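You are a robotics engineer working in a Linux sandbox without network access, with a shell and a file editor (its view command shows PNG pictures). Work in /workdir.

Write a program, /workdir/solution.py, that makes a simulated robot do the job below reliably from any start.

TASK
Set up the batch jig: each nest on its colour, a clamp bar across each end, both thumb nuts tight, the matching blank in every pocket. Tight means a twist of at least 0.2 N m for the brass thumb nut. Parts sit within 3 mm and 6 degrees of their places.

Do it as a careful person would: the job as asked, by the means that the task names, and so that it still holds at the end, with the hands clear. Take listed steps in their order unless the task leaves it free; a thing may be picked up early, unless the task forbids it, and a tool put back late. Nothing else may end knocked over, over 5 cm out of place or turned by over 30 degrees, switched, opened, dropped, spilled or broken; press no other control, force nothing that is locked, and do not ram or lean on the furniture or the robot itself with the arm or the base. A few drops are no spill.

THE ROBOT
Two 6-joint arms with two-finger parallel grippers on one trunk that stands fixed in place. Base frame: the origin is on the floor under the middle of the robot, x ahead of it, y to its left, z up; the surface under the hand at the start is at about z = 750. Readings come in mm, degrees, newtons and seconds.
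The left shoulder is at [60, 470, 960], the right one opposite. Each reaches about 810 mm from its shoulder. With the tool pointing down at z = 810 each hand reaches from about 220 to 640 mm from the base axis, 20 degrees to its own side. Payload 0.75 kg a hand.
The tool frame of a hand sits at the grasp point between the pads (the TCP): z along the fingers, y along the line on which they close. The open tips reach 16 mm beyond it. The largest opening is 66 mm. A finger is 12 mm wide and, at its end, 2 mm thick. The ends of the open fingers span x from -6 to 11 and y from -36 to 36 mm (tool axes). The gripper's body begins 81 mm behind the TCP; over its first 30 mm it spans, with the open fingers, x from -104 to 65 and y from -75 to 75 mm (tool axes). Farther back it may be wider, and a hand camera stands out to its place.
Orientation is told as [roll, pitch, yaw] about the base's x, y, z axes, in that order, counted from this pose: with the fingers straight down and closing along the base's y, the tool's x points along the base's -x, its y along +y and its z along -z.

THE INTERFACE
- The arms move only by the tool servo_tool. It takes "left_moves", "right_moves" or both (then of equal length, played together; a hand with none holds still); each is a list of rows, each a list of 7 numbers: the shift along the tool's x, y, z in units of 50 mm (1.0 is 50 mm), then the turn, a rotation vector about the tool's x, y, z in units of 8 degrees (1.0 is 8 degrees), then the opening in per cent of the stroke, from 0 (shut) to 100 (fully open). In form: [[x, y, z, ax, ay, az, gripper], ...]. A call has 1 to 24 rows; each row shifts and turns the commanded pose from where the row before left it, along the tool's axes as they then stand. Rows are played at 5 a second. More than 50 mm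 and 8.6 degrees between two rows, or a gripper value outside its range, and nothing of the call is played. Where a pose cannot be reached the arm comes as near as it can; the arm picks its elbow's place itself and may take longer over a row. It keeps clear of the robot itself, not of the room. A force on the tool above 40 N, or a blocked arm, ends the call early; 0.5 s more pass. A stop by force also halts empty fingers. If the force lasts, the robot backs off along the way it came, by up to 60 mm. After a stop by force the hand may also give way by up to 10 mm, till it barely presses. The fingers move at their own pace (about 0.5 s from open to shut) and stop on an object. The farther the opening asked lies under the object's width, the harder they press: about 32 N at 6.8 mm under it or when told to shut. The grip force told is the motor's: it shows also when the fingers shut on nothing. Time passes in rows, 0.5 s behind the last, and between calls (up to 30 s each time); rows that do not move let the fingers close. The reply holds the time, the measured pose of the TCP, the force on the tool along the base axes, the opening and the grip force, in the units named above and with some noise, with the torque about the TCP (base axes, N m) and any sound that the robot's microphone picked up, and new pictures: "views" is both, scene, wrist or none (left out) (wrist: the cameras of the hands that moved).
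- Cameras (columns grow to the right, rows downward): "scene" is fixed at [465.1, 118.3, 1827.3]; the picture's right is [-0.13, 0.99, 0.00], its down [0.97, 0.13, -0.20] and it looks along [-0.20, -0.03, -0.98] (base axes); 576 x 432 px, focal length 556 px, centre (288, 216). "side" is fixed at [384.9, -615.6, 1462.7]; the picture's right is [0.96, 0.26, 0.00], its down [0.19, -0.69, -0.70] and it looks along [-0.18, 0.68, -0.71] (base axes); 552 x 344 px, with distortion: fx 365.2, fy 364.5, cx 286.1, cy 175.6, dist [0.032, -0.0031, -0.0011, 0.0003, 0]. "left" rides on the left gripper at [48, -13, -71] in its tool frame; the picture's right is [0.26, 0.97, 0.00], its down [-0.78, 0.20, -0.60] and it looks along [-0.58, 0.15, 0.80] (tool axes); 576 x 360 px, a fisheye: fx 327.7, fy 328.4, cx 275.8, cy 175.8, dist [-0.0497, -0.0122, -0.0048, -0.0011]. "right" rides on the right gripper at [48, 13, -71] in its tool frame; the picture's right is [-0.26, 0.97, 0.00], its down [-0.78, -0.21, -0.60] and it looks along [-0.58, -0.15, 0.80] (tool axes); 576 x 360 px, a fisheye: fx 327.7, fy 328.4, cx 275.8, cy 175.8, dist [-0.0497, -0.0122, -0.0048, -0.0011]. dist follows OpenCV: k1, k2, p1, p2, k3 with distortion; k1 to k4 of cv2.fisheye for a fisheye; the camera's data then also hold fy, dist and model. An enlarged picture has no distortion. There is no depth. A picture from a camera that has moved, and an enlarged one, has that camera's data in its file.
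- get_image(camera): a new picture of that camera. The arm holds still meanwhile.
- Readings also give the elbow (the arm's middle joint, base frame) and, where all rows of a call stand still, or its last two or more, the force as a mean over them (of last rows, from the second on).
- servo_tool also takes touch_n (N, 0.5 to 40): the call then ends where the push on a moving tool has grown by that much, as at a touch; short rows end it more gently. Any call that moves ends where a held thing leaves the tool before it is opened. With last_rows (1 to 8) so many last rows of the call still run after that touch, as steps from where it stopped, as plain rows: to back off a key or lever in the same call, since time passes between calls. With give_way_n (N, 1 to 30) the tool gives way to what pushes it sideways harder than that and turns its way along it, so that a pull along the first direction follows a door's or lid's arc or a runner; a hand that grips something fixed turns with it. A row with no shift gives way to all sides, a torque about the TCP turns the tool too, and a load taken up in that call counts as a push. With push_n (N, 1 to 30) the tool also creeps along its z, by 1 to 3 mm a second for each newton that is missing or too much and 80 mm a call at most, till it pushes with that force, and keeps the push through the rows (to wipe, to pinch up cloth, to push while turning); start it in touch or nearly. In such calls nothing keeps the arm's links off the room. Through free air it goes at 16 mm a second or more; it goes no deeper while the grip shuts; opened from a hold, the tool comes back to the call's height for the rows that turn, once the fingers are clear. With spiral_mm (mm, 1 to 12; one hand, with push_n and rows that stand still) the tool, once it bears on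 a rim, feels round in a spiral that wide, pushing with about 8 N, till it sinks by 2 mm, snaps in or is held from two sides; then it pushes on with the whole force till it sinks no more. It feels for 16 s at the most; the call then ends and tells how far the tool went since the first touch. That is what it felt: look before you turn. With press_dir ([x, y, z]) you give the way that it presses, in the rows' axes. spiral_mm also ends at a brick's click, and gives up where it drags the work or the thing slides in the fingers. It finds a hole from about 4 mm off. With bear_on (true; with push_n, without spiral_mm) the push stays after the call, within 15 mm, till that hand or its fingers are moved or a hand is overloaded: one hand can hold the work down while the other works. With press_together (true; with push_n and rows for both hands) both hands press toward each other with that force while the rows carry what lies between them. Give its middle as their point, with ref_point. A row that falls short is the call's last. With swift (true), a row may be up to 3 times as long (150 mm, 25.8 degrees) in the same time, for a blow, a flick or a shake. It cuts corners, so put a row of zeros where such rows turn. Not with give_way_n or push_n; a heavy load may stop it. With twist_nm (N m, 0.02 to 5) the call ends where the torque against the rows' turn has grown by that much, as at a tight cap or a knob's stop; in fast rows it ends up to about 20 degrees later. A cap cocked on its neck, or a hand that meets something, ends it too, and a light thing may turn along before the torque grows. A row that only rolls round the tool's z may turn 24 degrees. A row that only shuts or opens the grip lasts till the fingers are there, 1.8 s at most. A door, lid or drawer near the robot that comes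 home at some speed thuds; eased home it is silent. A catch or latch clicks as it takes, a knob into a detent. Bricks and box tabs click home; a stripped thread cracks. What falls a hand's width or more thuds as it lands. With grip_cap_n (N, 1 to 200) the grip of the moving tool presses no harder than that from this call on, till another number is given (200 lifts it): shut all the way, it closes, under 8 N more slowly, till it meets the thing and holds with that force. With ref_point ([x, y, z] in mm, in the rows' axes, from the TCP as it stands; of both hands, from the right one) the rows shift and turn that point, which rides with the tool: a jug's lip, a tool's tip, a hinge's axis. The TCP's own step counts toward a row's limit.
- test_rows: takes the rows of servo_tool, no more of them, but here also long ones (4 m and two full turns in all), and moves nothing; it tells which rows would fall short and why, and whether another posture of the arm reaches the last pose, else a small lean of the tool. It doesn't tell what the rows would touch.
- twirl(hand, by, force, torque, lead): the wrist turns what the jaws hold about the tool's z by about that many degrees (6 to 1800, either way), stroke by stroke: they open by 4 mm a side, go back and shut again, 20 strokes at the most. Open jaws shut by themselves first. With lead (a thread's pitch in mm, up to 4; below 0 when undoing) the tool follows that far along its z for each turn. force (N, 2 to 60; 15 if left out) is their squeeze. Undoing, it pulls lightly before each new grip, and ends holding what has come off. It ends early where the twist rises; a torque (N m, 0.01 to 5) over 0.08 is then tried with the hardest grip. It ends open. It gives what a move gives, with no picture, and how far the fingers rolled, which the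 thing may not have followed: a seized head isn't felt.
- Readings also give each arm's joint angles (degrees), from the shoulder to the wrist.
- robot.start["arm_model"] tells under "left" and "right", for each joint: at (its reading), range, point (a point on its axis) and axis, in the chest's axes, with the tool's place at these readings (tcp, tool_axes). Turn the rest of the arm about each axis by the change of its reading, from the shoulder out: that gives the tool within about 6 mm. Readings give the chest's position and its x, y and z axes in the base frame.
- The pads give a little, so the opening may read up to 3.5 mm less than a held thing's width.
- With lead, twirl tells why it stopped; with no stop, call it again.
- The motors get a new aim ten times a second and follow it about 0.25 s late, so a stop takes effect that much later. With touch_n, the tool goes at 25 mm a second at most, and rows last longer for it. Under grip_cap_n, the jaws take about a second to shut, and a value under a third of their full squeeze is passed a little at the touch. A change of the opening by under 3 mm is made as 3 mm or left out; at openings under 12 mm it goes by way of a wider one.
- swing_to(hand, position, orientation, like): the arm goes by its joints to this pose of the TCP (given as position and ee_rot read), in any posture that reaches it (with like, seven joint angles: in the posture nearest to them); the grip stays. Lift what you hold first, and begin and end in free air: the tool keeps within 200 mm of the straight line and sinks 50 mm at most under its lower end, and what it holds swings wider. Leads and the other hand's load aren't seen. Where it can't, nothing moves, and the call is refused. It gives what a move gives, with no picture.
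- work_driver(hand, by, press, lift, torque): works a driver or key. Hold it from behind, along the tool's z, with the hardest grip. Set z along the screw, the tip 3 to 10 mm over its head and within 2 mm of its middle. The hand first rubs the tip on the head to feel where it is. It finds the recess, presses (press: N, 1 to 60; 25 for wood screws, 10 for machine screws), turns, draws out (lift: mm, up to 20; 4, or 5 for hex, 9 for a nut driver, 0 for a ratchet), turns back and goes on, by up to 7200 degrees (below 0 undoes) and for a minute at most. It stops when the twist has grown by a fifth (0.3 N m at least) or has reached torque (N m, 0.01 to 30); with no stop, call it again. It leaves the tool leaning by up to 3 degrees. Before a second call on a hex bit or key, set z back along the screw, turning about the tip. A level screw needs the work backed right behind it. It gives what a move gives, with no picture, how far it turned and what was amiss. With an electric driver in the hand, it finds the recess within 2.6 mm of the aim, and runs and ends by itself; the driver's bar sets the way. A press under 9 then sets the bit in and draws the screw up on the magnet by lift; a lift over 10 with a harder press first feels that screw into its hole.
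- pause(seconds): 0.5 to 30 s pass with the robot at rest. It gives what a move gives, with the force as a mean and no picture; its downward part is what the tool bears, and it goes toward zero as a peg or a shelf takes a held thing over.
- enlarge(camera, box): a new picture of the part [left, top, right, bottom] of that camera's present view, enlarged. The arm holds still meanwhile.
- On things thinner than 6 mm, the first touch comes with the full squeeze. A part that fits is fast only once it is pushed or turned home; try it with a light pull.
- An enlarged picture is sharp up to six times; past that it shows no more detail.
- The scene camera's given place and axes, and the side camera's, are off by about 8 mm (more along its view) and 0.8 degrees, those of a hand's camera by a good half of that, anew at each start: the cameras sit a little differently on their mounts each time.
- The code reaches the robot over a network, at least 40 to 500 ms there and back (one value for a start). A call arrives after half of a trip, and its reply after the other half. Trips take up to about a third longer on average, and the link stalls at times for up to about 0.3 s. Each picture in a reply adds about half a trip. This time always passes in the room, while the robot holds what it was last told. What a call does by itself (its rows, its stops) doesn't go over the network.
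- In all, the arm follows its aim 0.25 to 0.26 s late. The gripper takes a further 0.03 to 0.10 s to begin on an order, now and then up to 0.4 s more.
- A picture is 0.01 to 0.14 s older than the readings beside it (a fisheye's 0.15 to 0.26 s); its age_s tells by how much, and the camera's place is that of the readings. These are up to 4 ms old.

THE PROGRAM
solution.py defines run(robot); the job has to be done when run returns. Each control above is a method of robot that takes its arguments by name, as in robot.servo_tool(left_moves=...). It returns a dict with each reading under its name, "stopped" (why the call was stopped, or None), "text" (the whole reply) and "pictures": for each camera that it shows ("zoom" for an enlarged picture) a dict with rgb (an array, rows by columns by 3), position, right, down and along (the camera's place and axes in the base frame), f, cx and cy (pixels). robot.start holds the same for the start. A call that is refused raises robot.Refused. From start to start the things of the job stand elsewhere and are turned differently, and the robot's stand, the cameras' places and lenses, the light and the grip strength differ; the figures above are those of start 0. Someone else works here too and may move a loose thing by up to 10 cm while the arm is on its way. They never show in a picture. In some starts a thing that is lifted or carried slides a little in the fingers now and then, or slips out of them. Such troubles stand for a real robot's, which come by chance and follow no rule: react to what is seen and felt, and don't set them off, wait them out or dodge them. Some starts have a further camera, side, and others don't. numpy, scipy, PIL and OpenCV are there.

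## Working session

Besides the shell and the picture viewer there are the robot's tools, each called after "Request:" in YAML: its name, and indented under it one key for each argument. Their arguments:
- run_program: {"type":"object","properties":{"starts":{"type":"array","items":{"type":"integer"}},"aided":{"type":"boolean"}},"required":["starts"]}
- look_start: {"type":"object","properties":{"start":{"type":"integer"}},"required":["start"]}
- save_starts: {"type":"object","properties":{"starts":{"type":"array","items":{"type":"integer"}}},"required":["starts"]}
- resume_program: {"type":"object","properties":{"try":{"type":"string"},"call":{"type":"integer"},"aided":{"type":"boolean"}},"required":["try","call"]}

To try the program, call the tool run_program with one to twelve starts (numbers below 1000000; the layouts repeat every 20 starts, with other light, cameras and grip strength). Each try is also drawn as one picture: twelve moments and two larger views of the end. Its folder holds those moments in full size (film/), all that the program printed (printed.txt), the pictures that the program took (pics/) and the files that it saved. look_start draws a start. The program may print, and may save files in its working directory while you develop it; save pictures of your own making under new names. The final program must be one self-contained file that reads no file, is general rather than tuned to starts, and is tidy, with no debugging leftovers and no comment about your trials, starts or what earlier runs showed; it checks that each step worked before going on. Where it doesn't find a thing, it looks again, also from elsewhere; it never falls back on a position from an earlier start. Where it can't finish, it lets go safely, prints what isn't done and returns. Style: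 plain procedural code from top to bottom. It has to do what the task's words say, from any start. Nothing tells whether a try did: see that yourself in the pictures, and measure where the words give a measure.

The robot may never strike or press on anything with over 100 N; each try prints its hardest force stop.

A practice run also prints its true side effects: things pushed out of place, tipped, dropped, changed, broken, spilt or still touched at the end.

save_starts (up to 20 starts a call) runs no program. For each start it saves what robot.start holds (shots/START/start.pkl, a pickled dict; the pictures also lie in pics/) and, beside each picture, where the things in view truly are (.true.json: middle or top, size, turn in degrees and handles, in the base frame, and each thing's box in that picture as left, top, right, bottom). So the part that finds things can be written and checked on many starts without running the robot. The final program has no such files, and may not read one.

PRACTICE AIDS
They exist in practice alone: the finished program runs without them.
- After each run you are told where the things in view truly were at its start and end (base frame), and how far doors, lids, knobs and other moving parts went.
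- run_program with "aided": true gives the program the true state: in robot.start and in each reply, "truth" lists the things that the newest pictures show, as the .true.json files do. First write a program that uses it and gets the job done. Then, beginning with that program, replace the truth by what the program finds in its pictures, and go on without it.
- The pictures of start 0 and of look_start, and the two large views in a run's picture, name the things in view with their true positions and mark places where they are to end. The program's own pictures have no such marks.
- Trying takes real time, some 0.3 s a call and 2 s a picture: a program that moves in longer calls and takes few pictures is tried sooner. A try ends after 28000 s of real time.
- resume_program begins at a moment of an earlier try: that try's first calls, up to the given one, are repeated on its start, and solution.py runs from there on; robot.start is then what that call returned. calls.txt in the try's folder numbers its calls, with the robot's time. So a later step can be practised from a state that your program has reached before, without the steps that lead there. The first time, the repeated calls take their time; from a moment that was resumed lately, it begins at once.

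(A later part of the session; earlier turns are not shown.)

```bash
cd /workdir && ls -la . dev tools runs && cat dev/kin.py && cat dev/vis0.py
```

```text
.:
total 44
drwxr-xr-x  9 agent agent 4096 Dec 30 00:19 .
drwxr-xr-x 22 root  root  4096 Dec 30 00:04 ..
drwxr-xr-x  2 agent agent 4096 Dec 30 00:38 dev
drwxr-xr-x  2 agent agent 4096 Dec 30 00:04 pics
drwxr-xr-x 10 agent agent 4096 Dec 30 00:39 runs
drwxr-xr-x 22 agent agent 4096 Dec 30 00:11 shots
-rw-r--r--  1 agent agent 4420 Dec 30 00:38 solution.py
drwxr-xr-x  3 agent agent 4096 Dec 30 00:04 start0
drwxr-xr-x  2 agent agent 4096 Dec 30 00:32 tools
drwxr-xr-x  2 agent agent 4096 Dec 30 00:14 view

dev:
total 32
drwxr-xr-x 2 agent agent 4096 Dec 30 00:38 .
drwxr-xr-x 9 agent agent 4096 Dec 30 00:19 ..
-rw-r--r-- 1 agent agent  495 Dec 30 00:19 e1.py
-rw-r--r-- 1 agent agent 1579 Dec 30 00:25 e2.py
-rw-r--r-- 1 agent agent  489 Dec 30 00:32 e3.py
-rw-r--r-- 1 agent agent 1186 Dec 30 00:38 e4.py
-rw-r--r-- 1 agent agent 3234 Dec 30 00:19 kin.py
-rw-r--r-- 1 agent agent 2956 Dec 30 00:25 vis0.py

runs:
total 40
drwxr-xr-x 10 agent agent 4096 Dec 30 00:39 .
drwxr-xr-x  9 agent agent 4096 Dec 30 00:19 ..
drwxr-xr-x  4 agent agent 4096 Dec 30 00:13 002_start0
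drwxr-xr-x  4 agent agent 4096 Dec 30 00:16 003_start0
drwxr-xr-x  4 agent agent 4096 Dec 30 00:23 004_start0
drwxr-xr-x  4 agent agent 4096 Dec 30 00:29 005_start11
drwxr-xr-x  4 agent agent 4096 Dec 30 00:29 005_start4
drwxr-xr-x  4 agent agent 4096 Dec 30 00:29 005_start7
drwxr-xr-x  4 agent agent 4096 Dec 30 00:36 006_start20
drwxr-xr-x  4 agent agent 4096 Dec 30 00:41 007_start20

tools:
total 52
drwxr-xr-x 2 agent agent 4096 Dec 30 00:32 .
drwxr-xr-x 9 agent agent 4096 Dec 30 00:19 ..
-rw-r--r-- 1 agent agent  736 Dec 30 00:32 an1.py
-rw-r--r-- 1 agent agent 1038 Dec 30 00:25 an2.py
-rw-r--r-- 1 agent agent 1941 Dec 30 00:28 an3.py
-rw-r--r-- 1 agent agent 1791 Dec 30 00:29 an4.py
-rw-r--r-- 1 agent agent 1851 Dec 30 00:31 an5.py
-rw-r--r-- 1 agent agent 1502 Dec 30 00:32 an6.py
-rw-r--r-- 1 agent agent 1050 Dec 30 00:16 common.py
-rw-r--r-- 1 agent agent  905 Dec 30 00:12 layouts.py
-rw-r--r-- 1 agent agent 1316 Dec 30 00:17 meas.py
-rw-r--r-- 1 agent agent  563 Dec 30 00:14 mont.py
-rw-r--r-- 1 agent agent  626 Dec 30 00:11 sheet.py
import numpy as np, time, pickle, cv2
from scipy.spatial.transform import Rotation as Rot
R0=np.diag([-1.,1,-1])
def rx(a): c,s=np.cos(np.radians(a)),np.sin(np.radians(a)); return np.array([[1,0,0],[0,c,-s],[0,s,c]])
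def ry(a): c,s=np.cos(np.radians(a)),np.sin(np.radians(a)); return np.array([[c,0,s],[0,1,0],[-s,0,c]])
def rz(a): c,s=np.cos(np.radians(a)),np.sin(np.radians(a)); return np.array([[c,-s,0],[s,c,0],[0,0,1]])
def T(R=np.eye(3),p=(0,0,0)):
    M=np.eye(4); M[:3,:3]=R; M[:3,3]=p; return M
inv=np.linalg.inv
SG={'left':-1,'right':1}
L1=np.hypot(300,59.55); A1=np.degrees(np.arctan2(59.55,300)); L2=300.; L3=199.6
CT=ry(90)
def fk(h,q):
    s=SG[h]; Z=rz(s*q[0])
    p=np.array([60,-470*s,960.])+Z@ry(q[1]+A1)@[0,0,L1]
    F=Z@ry(q[1]+q[2]-90); p=p+F@[L2,0,0]
    W=F@rx(s*q[3])@ry(q[4])@rx(s*q[5])
    return T(W@CT,p+W@[L3,0,0])
def ik(h,M,near=None):
    s=SG[h]; w=M[:3,3]-L3*M[:3,2]-[60,-470*s,960.]
    q0=s*np.degrees(np.arctan2(w[1],w[0])); r=np.hypot(w[0],w[1]); d=np.linalg.norm(w)
    c=(d*d-L1*L1-L2*L2)/(2*L1*L2)
    if abs(c)>1: return None
    e=np.arccos(c); a=np.arctan2(r,w[2])-np.arctan2(L2*np.sin(e),L1+L2*np.cos(e))
    q1=np.degrees(a)-A1; q2=np.degrees(e)+A1
    W=(rz(s*q0)@ry(q1+q2-90)).T@M[:3,:3]@CT.T
    q4=np.degrees(np.arccos(np.clip(W[0,0],-1,1))); q3=s*np.degrees(np.arctan2(W[1,0],-W[2,0])); q5=s*np.degrees(np.arctan2(W[0,1],W[0,2]))
    return np.array([q0,q1,q2,q3,q4,q5])
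def pose(r,h):
    return T(Rot.from_euler('xyz',r[h+'_ee_rot'],degrees=True).as_matrix()@R0,r[h+'_position'])
def joints(r,h): return np.array(r[h+'_joint angles'])[[0,1,3,4,5,6]]
def down(p,yaw=0,lean=0): return T(rz(yaw)@ry(-lean)@R0,p)
def row(A,B,g):
    D=inv(A)@B
    return [float(x) for x in (*(D[:3,3]/50),*(Rot.from_matrix(D[:3,:3]).as_rotvec(degrees=True)/8),g)]
def line(A,B,step=40,ang=8,n=None):
    rv=Rot.from_matrix(A[:3,:3].T@B[:3,:3]).as_rotvec()
    n=n or int(max(1,np.ceil(np.linalg.norm(B[:3,3]-A[:3,3])/step),np.ceil(np.degrees(np.linalg.norm(rv))/ang)))
    return [T(A[:3,:3]@Rot.from_rotvec(rv*k/n).as_matrix(),A[:3,3]+(B[:3,3]-A[:3,3])*k/n) for k in range(1,n+1)]
def campose(d): return T(np.array([d['right'],d['down'],d['along']]).T,d['position'])
class Exp:
    def __init__(s,robot):
        s.robot=robot; s.r=robot.start; s.cmd={h:pose(s.r,h) for h in SG}; s.log=[('start',None,None,robot.start)]; s.g={h:100 for h in SG}
    def play(s,h,Ms,g=None,tag='',**k):
        if g is not None: s.g[h]=g
        rows=[]
        for M in Ms: rows.append(row(s.cmd[h],M,s.g[h])); s.cmd[h]=M
        k.setdefault('views','none')
        while len(rows)>24:
            s.robot.servo_tool(**{h+'_moves':rows[:24]},views='none'); rows=rows[24:]
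        s.r=s.robot.servo_tool(**{h+'_moves':rows},**k); s.log.append((tag,h,s.cmd[h],s.r))
        if s.r['stopped']: print('STOP',tag,s.r['stopped'])
        return s.r
    def go(s,h,M,g=None,step=40,**k): return s.play(h,line(s.cmd[h],M,step),g,**k)
    def pic(s,h,tag='pic'):
        r=s.robot.get_image(camera=h); s.log.append((tag,h,s.cmd.get(h),r)); return r
    def pause(s,h,t,tag='pause'):
        s.r=s.robot.pause(seconds=t); s.log.append((tag,h,s.cmd[h],s.r)); return s.r
    def save(s): pickle.dump(s.log,open('log.pkl','wb'))
from kin import *
from scipy.ndimage import map_coordinates
def project(d,P):
    x,y,z=P[...,0],P[...,1],P[...,2]
    if d.get('model')=='fisheye':
        r=np.hypot(x,y); t=np.arctan2(r,z); k=d['dist']; t2=t*t
        s=t*(1+t2*(k[0]+t2*(k[1]+t2*(k[2]+t2*k[3]))))/np.maximum(r,1e-9); a,b=x*s,y*s
    else: a,b=x/np.maximum(z,1e-3),y/np.maximum(z,1e-3)
    return np.stack([d['f']*a+d['cx'],d.get('fy',d['f'])*b+d['cy']],-1)
def ap(M,P): return P@M[:3,:3].T+M[:3,3]
def poly(V,z,step=3,gap=1.5):
    P=[];N=[]
    for a,b in zip(V,np.roll(V,-1,0)):
        l=np.linalg.norm(b-a); 
        if l<2*gap+.5: continue
        t=np.linspace(gap,l-gap,max(1,int(l/step)))[:,None]; d=(b-a)/l
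        P.append(a+t*d); N.append(np.tile([d[1],-d[0]],(len(t),1)))
    P=np.vstack(P);N=np.vstack(N)
    return np.c_[P,np.full(len(P),z)],np.c_[N,np.zeros(len(N))]
def jig_edges(a=110.5,b=8.6,c=68,d=11.8,pitch=45):
    V=np.array([[a,-b],[a,b],[c,b],[c,d],[-c,d],[-c,b],[-a,b],[-a,-b],[-c,-b],[-c,-d],[c,-d],[c,-b]],float)
    E=[poly(V+[0,v],12) for v in (-pitch,0,pitch)]
    return np.vstack([e[0] for e in E]),np.vstack([e[1] for e in E])
def twist(x,c):
    R=Rot.from_rotvec(x[3:]).as_matrix(); return T(R,x[:3]+c-R@c)
def fit_jig(d,M,P,N,ranges=(14,14,9,9,6,4,3,2.5,2.5),ret=False):
    img=cv2.GaussianBlur(d['rgb'].astype(np.float32),(0,0),0.7); H,W=img.shape[:2]
    k=np.round(P[:,1]/45).astype(int)+1
    ch=np.array([0,2,1])[k]
    D=np.eye(3)[ch]*1.5-.5
    for rng in ranges:
        X=ap(M,P); q=project(d,X); Tn=np.cross([0,0,1.],N)@M[:3,:3].T
        t=project(d,X+.2*Tn)-q; t/=np.linalg.norm(t,axis=1)[:,None]; n=np.c_[t[:,1],-t[:,0]]
        n*=np.sign(((project(d,X+.2*N@M[:3,:3].T)-q)*n).sum(1))[:,None]
        s=np.arange(-rng-1,rng+1.01,.5); Q=q[:,None]+s[None,:,None]*n[:,None]
        ok=(Q.min(1)>1).all(1)&(Q[...,0].max(1)<W-2)&(Q[...,1].max(1)<H-2)&(X[:,2]>10)
        I=sum(cv2.remap(img,*(Q+o*t[:,None]).astype(np.float32).transpose(2,0,1),cv2.INTER_LINEAR) for o in (-1,0,1))/3
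        lum=I@np.float32([.3,.59,.11])
        C=(I*D[:,None]).sum(2)/ (I.max(2)+30)
        g=C[:,:-2]-C[:,2:]; g2=lum[:,2:]-lum[:,:-2]
        gs=np.clip(g,0,None)*(g2>0)
        j=np.clip(gs.argmax(1),1,g.shape[1]-2); i=np.arange(len(j)); ok&=gs[i,j]>.02
        if rng<4:
            j=np.clip((g2*(gs>.3*gs.max(1)[:,None])).argmax(1),1,g.shape[1]-2); g=g2
        a,b,c=g[i,j-1],g[i,j],g[i,j+1]; r=s[j+1]+.25*np.clip((a-c)/np.minimum(a-2*b+c,-1e-6),-1,1)
        c0=X[ok].mean(0)
        J=np.stack([((project(d,ap(twist(e*h,c0),X))-q)*n).sum(1)/h for e,h in zip(np.eye(6),[.01]*3+[1e-4]*3)],1)
        x=np.zeros(6); w=ok*1.
        for sc in (rng,rng/2,rng/4,rng/5,rng/5):
            w=ok/(1+((r-J@x)/sc)**2)**2
            A=J.T@(J*w[:,None])+np.diag([1e-2]*3+[200]*3)*rng**2/10; x=np.linalg.solve(A,J.T@(w*r))
        M=twist(x,c0)@M
    res=r-J@x; good=ok&(np.abs(res)<1)
    if ret: return M,good,res,q,n
    return M,good.sum(),res[good].std()
```

```bash
cd /workdir && cat tools/common.py tools/mont.py tools/layouts.py && cat dev/e4.py && python3 tools/layouts.py | head -80
```

```text
import json, numpy as np, cv2, pickle
from PIL import Image
from scipy.spatial.transform import Rotation as Rot
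def loadpic(f):
    d=json.load(open(f[:-4]+'.json')); d['rgb']=np.array(Image.open(f).convert('RGB'))
    for k in ('position','right','down','along'): d[k]=np.array(d[k],float)
    return d
def proj(d,P):
    P=np.asarray(P,float)-d['position']; x,y,z=P@d['right'],P@d['down'],P@d['along']
    if d.get('model')=='fisheye':
        r=np.hypot(x,y); t=np.arctan2(r,z); k=d['dist']; t2=t*t
        s=t*(1+t2*(k[0]+t2*(k[1]+t2*(k[2]+t2*k[3]))))/np.maximum(r,1e-9); a,b=x*s,y*s
    else: a,b=x/z,y/z
    return np.stack([d['f']*a+d['cx'],d.get('fy',d['f'])*b+d['cy']],-1)
def rectify(d,c,z,size,res,yaw=0):
    u=(np.arange(int(size[0]/res))+.5)*res-size[0]/2; v=(np.arange(int(size[1]/res))+.5)*res-size[1]/2
    U,V=np.meshgrid(u,-v); a=np.radians(yaw)
    P=np.stack([c[0]+U*np.cos(a)-V*np.sin(a),c[1]+U*np.sin(a)+V*np.cos(a),U*0+z],-1)
    q=proj(d,P).astype(np.float32)
    return cv2.remap(d['rgb'],q[...,0],q[...,1],cv2.INTER_CUBIC)
import sys, numpy as np
from PIL import Image, ImageDraw
# mont.py out cols scale files...
out,cols,sc=sys.argv[1],int(sys.argv[2]),float(sys.argv[3]); fs=sys.argv[4:]
ims=[Image.open(f).convert('RGB') for f in fs]
ims=[i.resize((int(i.width*sc),int(i.height*sc)),Image.LANCZOS) for i in ims]
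w=max(i.width for i in ims); h=max(i.height for i in ims)
M=Image.new('RGB',(w*cols,h*((len(ims)+cols-1)//cols)))
for k,(i,f) in enumerate(zip(ims,fs)):
    ImageDraw.Draw(i).text((3,3),f.split('/')[-1],fill=(255,255,0)); M.paste(i,(w*(k%cols),h*(k//cols)))
M.save(out)
import json,glob,pickle,numpy as np
for i in range(20):
    T={}
    for f in glob.glob(f'shots/{i}/pics/*.true.json'):
        for t in json.load(open(f))['things']:
            T[(t['name'],tuple(t['centre']))]=t
    s=pickle.load(open(f'shots/{i}/start.pkl','rb'))
    print('==',i,len(T),list(s['pictures']), 'scene',s['pictures']['scene']['position'],s['pictures']['scene']['f'],s['pictures']['scene']['rgb'].shape, s['pictures']['scene'].get('model'), 'L',s['left_position'],'R',s['right_position'], s['chest position'])
    by={}
    for (n,c),t in T.items(): by.setdefault(n,[]).append(t)
    print('  '+'; '.join(n.split()[-1][:3]+('' if 'nest' not in n else n[0])+' '+' '.join('(%d,%d,%d|%d)'%(*t['centre'],t['yaw']) if 'jig' in n else '(%d,%d|%d)'%(*t['centre'][:2],t['yaw']) for t in v) for n,v in sorted(by.items())))
    print('  ',{tuple(v[0]['size']) for v in by.values()} if i<3 else '')
def run(robot):
    np.set_printoptions(precision=2,suppress=True,linewidth=200)
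    e=Exp(robot); rng=np.random.default_rng(0)
    e.go('right',down([250,-400,1000]))
    h='left'
    def err(M):
        A=pose(e.r,h); return np.r_[A[:3,3]-M[:3,3],Rot.from_matrix(A[:3,:3]@M[:3,:3].T).as_rotvec(degrees=True)]
    for p,yaw in (([440,190,850],0),([470,90,850],-80)):
        M0=down(p,yaw); e.go(h,T(p=(0,0,30))@M0); e.go(h,M0)
        print('zero rows')
        for k in range(6): e.play(h,[M0]); print(err(M0),ik(h,pose(e.r,h))-ik(h,M0))
        for name,det,up in (('vertical',np.zeros(6),25),('joint',np.array([1.,0,0,1,0,1]),25)):
          for steps in ((1,.3,0,0),(1,.6,.3,.15,.05,0,0)):
            print(name,steps); E=[]
            for k in range(8):
                M=T(p=rng.uniform(-2,2,3))@M0; M[:3,:3]=Rot.from_rotvec(rng.uniform(-.5,.5,3),degrees=True).as_matrix()@M[:3,:3]
                Ms=[fk(h,ik(h,T(p=(0,0,up*s))@M)+det*min(1,s*1.5)) for s in (1,)+steps]
                e.play(h,Ms); E.append(err(M)); a=ik(h,pose(e.r,h))-ik(h,M)
                N=T(p=(0,0,-5))@M; e.play(h,[N,N]); print(E[-1],a,'then down',err(N)-E[-1])
            print(' std',np.std(E,0))
== 0 16 ['scene', 'right', 'left', 'side'] scene [ 465.1  118.3 1827.3] 556.1 (432, 576, 3) None L [404.5, 221.4, 983.2] R [275.1, -88.9, 1063.1] [0.1, -0.0, 960.0]
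  cub (340,-122|-159) (355,-295|-92) (315,-173|86); nesb (427,521|-4); sea (340,32|48) (305,-242|-84) (451,-235|89); nut (325,114|-112); bar (467,-120|15) (453,-179|6); hex (394,3|-178) (343,-38|-83) (444,14|176); nesg (404,363|-3); pla (440,190,771|-90); nesr (387,433|2)
   {(26.0, 26.0, 21.0), (27.0, 27.0, 24.0), (24.0, 24.0, 24.0), (118.0, 18.0, 10.0), (29.0, 25.0, 24.0), (196.0, 41.0, 10.0), (226.0, 156.0, 42.0)}
== 1 16 ['scene', 'right', 'left', 'side'] scene [ 553.2   54.  1828.8] 590.7 (432, 576, 3) None L [260.9, 125.6, 1087.8] R [328.7, -128.6, 996.2] [-0.1, -0.1, 959.9]
  cub (325,119|9) (315,-95|129) (411,-31|81); nesb (388,463|-1); sea (327,-40|34) (499,-139|53) (345,-177|103); nut (289,-144|-163); bar (466,-194|7) (463,-295|44); hex (312,254|-27) (408,-111|160) (361,-264|65); nesg (420,312|0); pla (440,140,771|-90); nesr (409,384|8)
   {(26.0, 26.0, 21.0), (27.0, 27.0, 24.0), (24.0, 24.0, 24.0), (118.0, 18.0, 10.0), (29.0, 25.0, 24.0), (196.0, 41.0, 10.0), (226.0, 156.0, 42.0)}
== 2 16 ['scene', 'right', 'left', 'side'] scene [ 718.4  411.1 2110. ] 564.0 (432, 576, 3) None L [366.2, 201.5, 986.4] R [325.8, -134.9, 1010.9] [-0.1, -0.0, 960.0]
  cub (429,-42|129) (480,-251|135) (363,211|-178); nesb (468,509|-6); sea (356,162|-42) (415,-126|-73) (485,-41|176); nut (380,67|-103); bar (519,-119|-2) (472,-182|-8); hex (531,-43|94) (500,14|37) (526,-277|96); nesg (458,349|2); pla (490,190,771|-90); nesr (472,430|7)
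   {(26.0, 26.0, 21.0), (27.0, 27.0, 24.0), (24.0, 24.0, 24.0), (118.0, 18.0, 10.0), (29.0, 25.0, 24.0), (196.0, 41.0, 10.0), (226.0, 156.0, 42.0)}
== 3 16 ['scene', 'right', 'left', 'side'] scene [  22.4  -18.4 1833.7] 593.5 (432, 576, 3) None L [364.8, 268.8, 1045.3] R [344.3, -75.1, 1033.7] [0.1, -0.1, 960.1]
  cub (255,25|-152) (285,-30|8) (356,-148|127); nesb (356,519|1); sea (452,48|-84) (317,39|-61) (364,-21|85); nut (272,-74|172); bar (407,-95|-9) (350,-293|-108); hex (289,-309|9) (285,-149|-129) (416,-24|-177); nesg (266,182|-94); pla (390,190,771|-90); nesr (375,406|-7)
   
== 4 16 ['scene', 'right', 'left', 'side'] scene [ -61.8  -47.1 1782.9] 573.0 (432, 576, 3) None L [274.1, 93.9, 1074.2] R [377.9, -176.9, 1001.3] [-0.0, -0.0, 959.9]
  cub (267,-157|114) (260,-359|-161) (269,-82|37); nesb (362,415|9); sea (266,188|-175) (436,-61|-156) (395,-283|0); nut (321,-262|-126); bar (386,-174|-103) (346,-417|-177); hex (317,-163|-21) (274,48|-92) (452,-211|100); nesg (367,243|1); pla (390,90,771|-90); nesr (345,332|1)
   
== 5 16 ['scene', 'right', 'left', 'side'] scene [ 476.2  -86.2 1889.2] 563.4 (432, 576, 3) None L [369.3, 196.5, 1029.0] R [379.4, -173.2, 960.3] [0.1, 0.0, 959.9]
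  cub (415,-17|-13) (439,-274|-36) (413,57|-11); nesb (502,377|176); sea (546,-190|145) (415,142|-108) (467,-175|37); nut (414,-174|-156); bar (526,-332|-5) (465,-388|-179); hex (583,-486|24) (399,-95|166) (494,-246|-3); nesg (511,209|-1); pla (540,40,771|-90); nesr (528,290|1)
   
== 6 16 ['scene', 'right', 'left', 'side'] scene [ 843.1   45.  2165.7] 593.5 (432, 576, 3) None L [283.0, 60.4, 1041.8] R [357.6, -216.8, 1067.9] [0.2, 0.0, 959.9]
  cub (410,-113|-178) (361,-89|17) (556,-12|-40); nesb (444,431|2); sea (418,-68|-79) (385,-340|84) (561,-76|-124); nut (356,-192|-21); bar (418,-255|-10) (550,-397|-122); hex (443,-178|-109) (492,-118|67) (523,-183|-118); nesg (457,237|1); pla (469,116,771|2); nesr (455,335|-7)
   
== 7 16 ['scene', 'right', 'left', 'side'] scene [ 631.1 -135.5 1823.4] 556.0 (432, 576, 3) None L [351.8, -4.6, 957.6] R [330.3, -323.0, 1060.9] [-0.0, -0.1, 960.0]
  cub (421,-405|-172) (309,-355|6) (377,-213|43); nesb (387,390|5); sea (391,-125|21) (513,-435|-25) (452,-219|-88); nut (314,-258|-172); bar (461,-286|-9) (460,-349|18); hex (314,-164|-22) (327,-63|-151) (367,-408|76); nesg (423,217|1); pla (440,40,771|-90); nesr (419,315|4)
   
== 8 16 ['scene', 'right', 'left', 'side'] scene [ 602.6  206.9 1813.9] 499.9 (432, 576, 3) None L [307.0, 176.9, 1087.0] R [334.0, -111.0, 1008.8] [0.2, -0.1, 959.8]
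  cub (485,-252|113) (369,70|1) (552,-281|164); nesb (463,516|5); sea (521,36|147) (412,-6|-131) (541,-68|159); nut (394,-70|-2); bar (515,-158|1) (498,-199|5); hex (460,-83|-6) (376,152|47) (413,-321|-143); nesg (470,362|0); pla (490,190,771|-90); nesr (445,436|5)
   
== 9 16 ['scene', 'right', 'left', 'side'] scene [ 607.4  268.3 1793.2] 469.5 (432, 576, 3) None L [348.4, 231.8, 1059.8] R [341.0, -88.8, 981.4] [-0.0, 0.1, 959.9]
  cub (383,-24|39) (373,48|-163) (460,-23|-59); nesb (473,460|1); sea (396,-156|-164) (360,127|-50) (396,-362|155); nut (492,-77|-45); bar (516,-194|3) (502,-307|-50); hex (512,-145|100) (343,-93|-139) (441,-101|-10); nesg (476,316|-1); pla (490,140,771|-90); nesr (477,380|3)
   
== 10 16 ['scene', 'right', 'left', 'side'] scene [ 658.1  624.4 1442.9] 511.3 (432, 576, 3) None L [366.4, 200.6, 1031.9] R [337.9, -98.3, 1041.2] [0.0, 0.0, 960.0]
  cub (354,-91|-163) (407,-126|-118) (321,-166|-111); nesb (362,393|1); sea (258,137|-145) (418,-67|53) (439,-179|-86); nut (309,-88|-85); bar (416,-239|-3) (325,-412|-73); hex (308,-269|-85) (264,78|90) (261,6|-139); nesg (362,266|6); pla (390,90,771|-90); nesr (370,333|0)
   
== 11 16 ['scene', 'right', 'left', 'side'] scene [ 722.3 -156.9 1798.9] 572.2 (432, 576, 3) None L [268.9, 106.2, 1074.2] R [380.8, -264.6, 1025.4] [-0.1, -0.1, 959.9]
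  cub (451,-220|-165) (439,-166|-179) (513,-175|-41); nesb (465,367|-8); sea (541,-222|-95) (379,36|173) (386,-337|-70); nut (370,-77|70); bar (505,-274|4) (486,-351|12); hex (458,-105|4) (359,-210|-26) (451,-410|-40); nesg (445,207|-172); pla (490,40,771|-90); nesr (452,291|0)
   
== 12 16 ['scene', 'right', 'left', 'side'] scene [  15.1   63.2 1823.3] 593.5 (432, 576, 3) None L [368.5, 196.5, 998.3] R [331.4, -120.6, 1012.4] [0.1, 0.1, 959.9]
  cub (391,-22|-9) (345,-36|109) (224,-50|-29); nesb (320,447|4); sea (206,-155|-154) (392,-138|-176) (227,-257|129); nut (293,-127|175); bar (358,-184|3) (355,-249|150); hex (299,-76|-84) (292,-7|-66) (378,-87|149); nesg (320,312|0); pla (313,148,771|-88); nesr (320,375|-2)
   
== 13 16 ['scene', 'right', 'left', 'side'] scene [ 513.5 -306.9 1779.1] 421.0 (432, 576, 3) None L [331.3, 124.0, 1025.0] R [260.3, -125.5, 1085.4] [0.0, -0.1, 959.9]
  cub (324,-222|94) (495,-112|-103) (507,-352|45); nesb (426,408|-8); sea (318,192|24) (329,-121|106) (310,20|130); nut (482,-189|84); bar (457,-242|3) (378,-387|-82); hex (389,-104|-128) (321,-35|-159) (388,-165|125); nesg (442,251|2); pla (440,90,771|-90); nesr (405,323|0)
   
== 14 16 ['scene', 'right', 'left', 'side'] scene [ 115.2  152.8 1860.4] 570.9 (432, 576, 3) None L [363.2, 207.1, 1045.1] R [394.0, -134.2, 960.2] [0.0, -0.1, 960.0]
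  cub (386,-262|-56) (213,104|-40) (235,34|-155); nesb (322,523|-2); sea (228,231|-12) (254,-27|107) (306,40|171); nut (332,-229|87); bar (327,-91|106) (222,-247|-76); hex (382,-160|-1) (225,-83|17) (391,-10|33); nesg (301,363|0); pla (340,190,771|-90); nesr (311,439|-2)
   
== 15 16 ['scene', 'right', 'left', 'side'] scene [ 630.3   30.2 1805.9] 529.1 (432, 576, 3) None L [427.4, 297.1, 996.7] R [347.2, -56.9, 1024.7] [-0.1, 0.0, 960.1]
  cub (365,106|31) (371,-53|62) (399,-170|74); nesb (460,510|-2); sea (436,-51|-84) (485,-26|119) (542,-19|47); nut (373,184|112); bar (509,-119|1) (513,-176|0); hex (430,-235|25) (381,16|18) (513,-293|-69); nesg (499,342|1); pla (490,190,771|-90); nesr (469,444|2)
   
== 16 16 ['scene', 'right', 'left', 'side'] scene [ 669.6  -32.4 1815.4] 567.4 (432, 576, 3) None L [300.0, 189.0, 1089.4] R [340.6, -88.0, 996.3] [-0.0, -0.0, 959.9]
  cub (312,-54|134) (309,206|-32) (369,-213|135); nesb (427,513|-3); sea (389,-10|-2) (372,-75|-53) (323,139|24); nut (294,-143|178); bar (473,-97|-110) (510,-288|-102); hex (508,1|-165) (294,-1|136) (444,27|110); nesg (438,343|2); pla (440,190,771|-90); nesr (414,429|7)
   
== 17 16 ['scene', 'right', 'left', 'side'] scene [  30.    40.5 1798.7] 593.5 (432, 576, 3) None L [340.7, 92.3, 986.0] R [391.7, -363.9, 1024.2] [-0.0, 0.1, 959.9]
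  cub (291,-78|-28) (300,-359|-4) (452,-124|-35); nesb (380,366|1); sea (361,-95|108) (419,-183|104) (352,-219|81); nut (260,-274|-144); bar (414,-270|8) (310,-419|-14); hex (281,-216|117) (291,-152|96) (313,-298|104); nesg (365,167|-2); pla (363,38,771|-3); nesr (354,273|0)
   
== 18 16 ['scene', 'right', 'left', 'side'] scene [ 3.266e+02 -4.000e-01  1.842e+03] 505.9 (432, 576, 3) None L [276.7, 85.9, 1068.4] R [398.6, -215.7, 1011.9] [-0.1, -0.0, 959.9]
  cub (358,-347|104) (313,3|-139) (311,217|56); nesb (428,451|2); sea (373,-25|96) (300,-207|-108) (504,-54|169); nut (315,65|82); bar (466,-199|0) (361,-145|-10); hex (356,-83|-172) (334,-295|-167) (482,-127|-100); nesg (390,308|-1); pla (440,140,771|-90); nesr (421,378|-6)
   
== 19 16 ['scene', 'right', 'left', 'side'] scene [ 644.8 -103.7 1829.6] 554.8 (432, 576, 3) None L [334.6, 113.7, 1018.4] R [312.2, -165.5, 1049.5] [0.0, -0.0, 960.0]
  cub (347,72|130) (427,-199|-32) (364,-218|3); nesb (458,321|6); sea (362,-44|-93) (403,-365|-108) (499,-528|42); nut (375,-148|-62); bar (510,-347|-5) (512,-390|-4); hex (367,-438|172) (449,-272|-14) (541,-196|100); nesg (462,163|-1); pla (490,-10,771|-90); nesr (442,235|4)
   
```

View /workdir/start0/pics/000_scene.png

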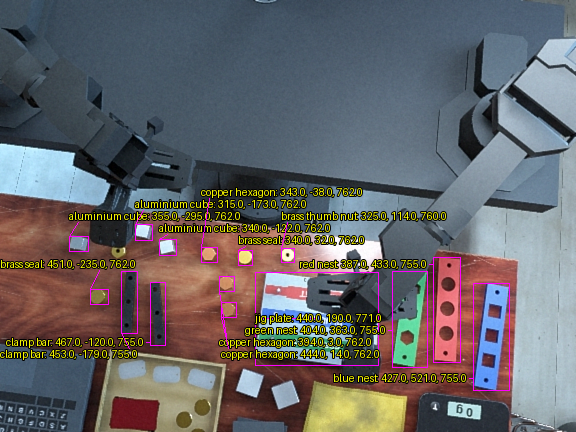

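```bash
cd /workdir && ls runs/003_start0/pics | head -80; cat shots/0/pics/000_scene.true.json | head -60; ls view
```

```text
000_left.json
000_left.png
000_right.json
000_right.png
000_scene.json
000_scene.png
000_side.json
000_side.png
002_right.json
002_right.png
002_scene.json
002_scene.png
003_zoom.json
003_zoom.png
004_zoom.json
004_zoom.png
005_zoom.json
005_zoom.png
006_zoom.json
006_zoom.png
007_zoom.json
007_zoom.png
008_zoom.json
008_zoom.png
009_zoom.json
009_zoom.png
010_zoom.json
010_zoom.png
011_zoom.json
011_zoom.png
012_zoom.json
012_zoom.png
013_zoom.json
013_zoom.png
014_left.json
014_left.png
015_left.json
015_left.png
017_zoom.json
017_zoom.png
018_zoom.json
018_zoom.png
021_left.json
021_left.png
022_zoom.json
022_zoom.png
025_left.json
025_left.png
025_scene.json
025_scene.png
026_right.json
026_right.png
026_scene.json
026_scene.png
027_zoom.json
027_zoom.png
028_left.json
028_left.png
028_scene.json
028_scene.png
{"time_s": 0.0, "things": [{"name": "jig plate", "centre": [440.0, 190.0, 771.0], "size": [226.0, 156.0, 42.0], "yaw": -90.0, "tilt": 0, "foot_top_z": [750.0, 792.0], "box": [255, 272, 378, 365]}, {"name": "red nest", "centre": [387.0, 433.0, 755.0], "size": [196.0, 41.0, 10.0], "yaw": 2.0, "tilt": 0, "foot_top_z": [750.0, 760.0], "box": [433, 257, 460, 362]}, {"name": "brass seal", "centre": [340.0, 32.0, 762.0], "size": [27.0, 27.0, 24.0], "yaw": 48.0, "tilt": 0, "foot_top_z": [750.0, 774.0], "box": [238, 250, 252, 265]}, {"name": "brass seal", "centre": [305.0, -242.0, 762.0], "size": [27.0, 27.0, 24.0], "yaw": -84.0, "tilt": 0, "foot_top_z": [750.0, 774.0]}, {"name": "brass seal", "centre": [451.0, -235.0, 762.0], "size": [27.0, 27.0, 24.0], "yaw": 89.0, "tilt": 0, "foot_top_z": [750.0, 774.0], "box": [90, 289, 108, 304]}, {"name":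 "blue nest", "centre": [427.0, 521.0, 755.0], "size": [196.0, 41.0, 10.0], "yaw": -4.0, "tilt": 0, "foot_top_z": [750.0, 760.0], "box": [473, 283, 509, 390]}, {"name": "aluminium cube", "centre": [340.0, -122.0, 762.0], "size": [24.0, 24.0, 24.0], "yaw": -159.0, "tilt": 0, "foot_top_z": [750.0, 774.0], "box": [159, 239, 176, 255]}, {"name": "aluminium cube", "centre": [355.0, -295.0, 762.0], "size": [24.0, 24.0, 24.0], "yaw": -92.0, "tilt": 0, "foot_top_z": [750.0, 774.0], "box": [69, 236, 88, 251]}, {"name": "aluminium cube", "centre": [315.0, -173.0, 762.0], "size": [24.0, 24.0, 24.0], "yaw": 86.0, "tilt": 0, "foot_top_z": [750.0, 774.0], "box": [135, 224, 152, 240]}, {"name": "green nest", "centre": [404.0, 363.0, 755.0], "size": [196.0, 41.0, 10.0], "yaw": -3.0, "tilt": 0, "foot_top_z": [750.0, 760.0], "box": [392, 271, 427, 367]}, {"name": "copper hexagon", "centre": [394.0, 3.0, 762.0], "size": [29.0, 25.0, 24.0], "yaw": -178.0, "tilt": 0, "foot_top_z": [750.0, 774.0], "box": [219, 276, 234, 291]}, {"name": "copper hexagon", "centre": [343.0, -38.0, 762.0], "size": [29.0, 25.0, 24.0], "yaw": -83.0, "tilt": 0, "foot_top_z": [750.0, 774.0], "box": [201, 247, 217, 262]}, {"name": "copper hexagon", "centre": [444.0, 14.0, 762.0], "size": [29.0, 25.0, 24.0], "yaw": 176.0, "tilt": 0, "foot_top_z": [750.0, 774.0], "box": [221, 302, 236, 317]}, {"name": "clamp bar", "centre": [467.0, -120.0, 755.0], "size": [118.0, 18.0, 10.0], "yaw": 15.0, "tilt": 0, "foot_top_z": [750.0, 760.0], "box": [150, 282, 165, 345]}, {"name": "clamp bar", "centre": [453.0, -179.0, 755.0], "size": [118.0, 18.0, 10.0], "yaw": 6.0, "tilt": 0, "foot_top_z": [750.0, 760.0], "box": [121, 271, 137, 333]}, {"name": "brass thumb nut", "centre": [325.0, 114.0, 760.0], "size": [26.0, 26.0, 21.0], "yaw": -112.0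, "tilt": 0, "foot_top_z": [750.0, 771.0], "box": [281, 248, 294, 262]}]}a.png
b.png
scenes0.png
scenes12.png
scenes16.png
scenes4.png
scenes8.png
```

```bash
cd /workdir && cd runs/003_start0/pics && python3 /workdir/tools/mont.py /workdir/view/a.png 3 1 014_left.png 015_left.png 021_left.png 025_left.png 026_right.png 028_left.png && python3 /workdir/tools/mont.py /workdir/view/b.png 3 1 017_zoom.png 018_zoom.png 022_zoom.png 027_zoom.png 005_zoom.png 008_zoom.png
```

```text
(no output)
```

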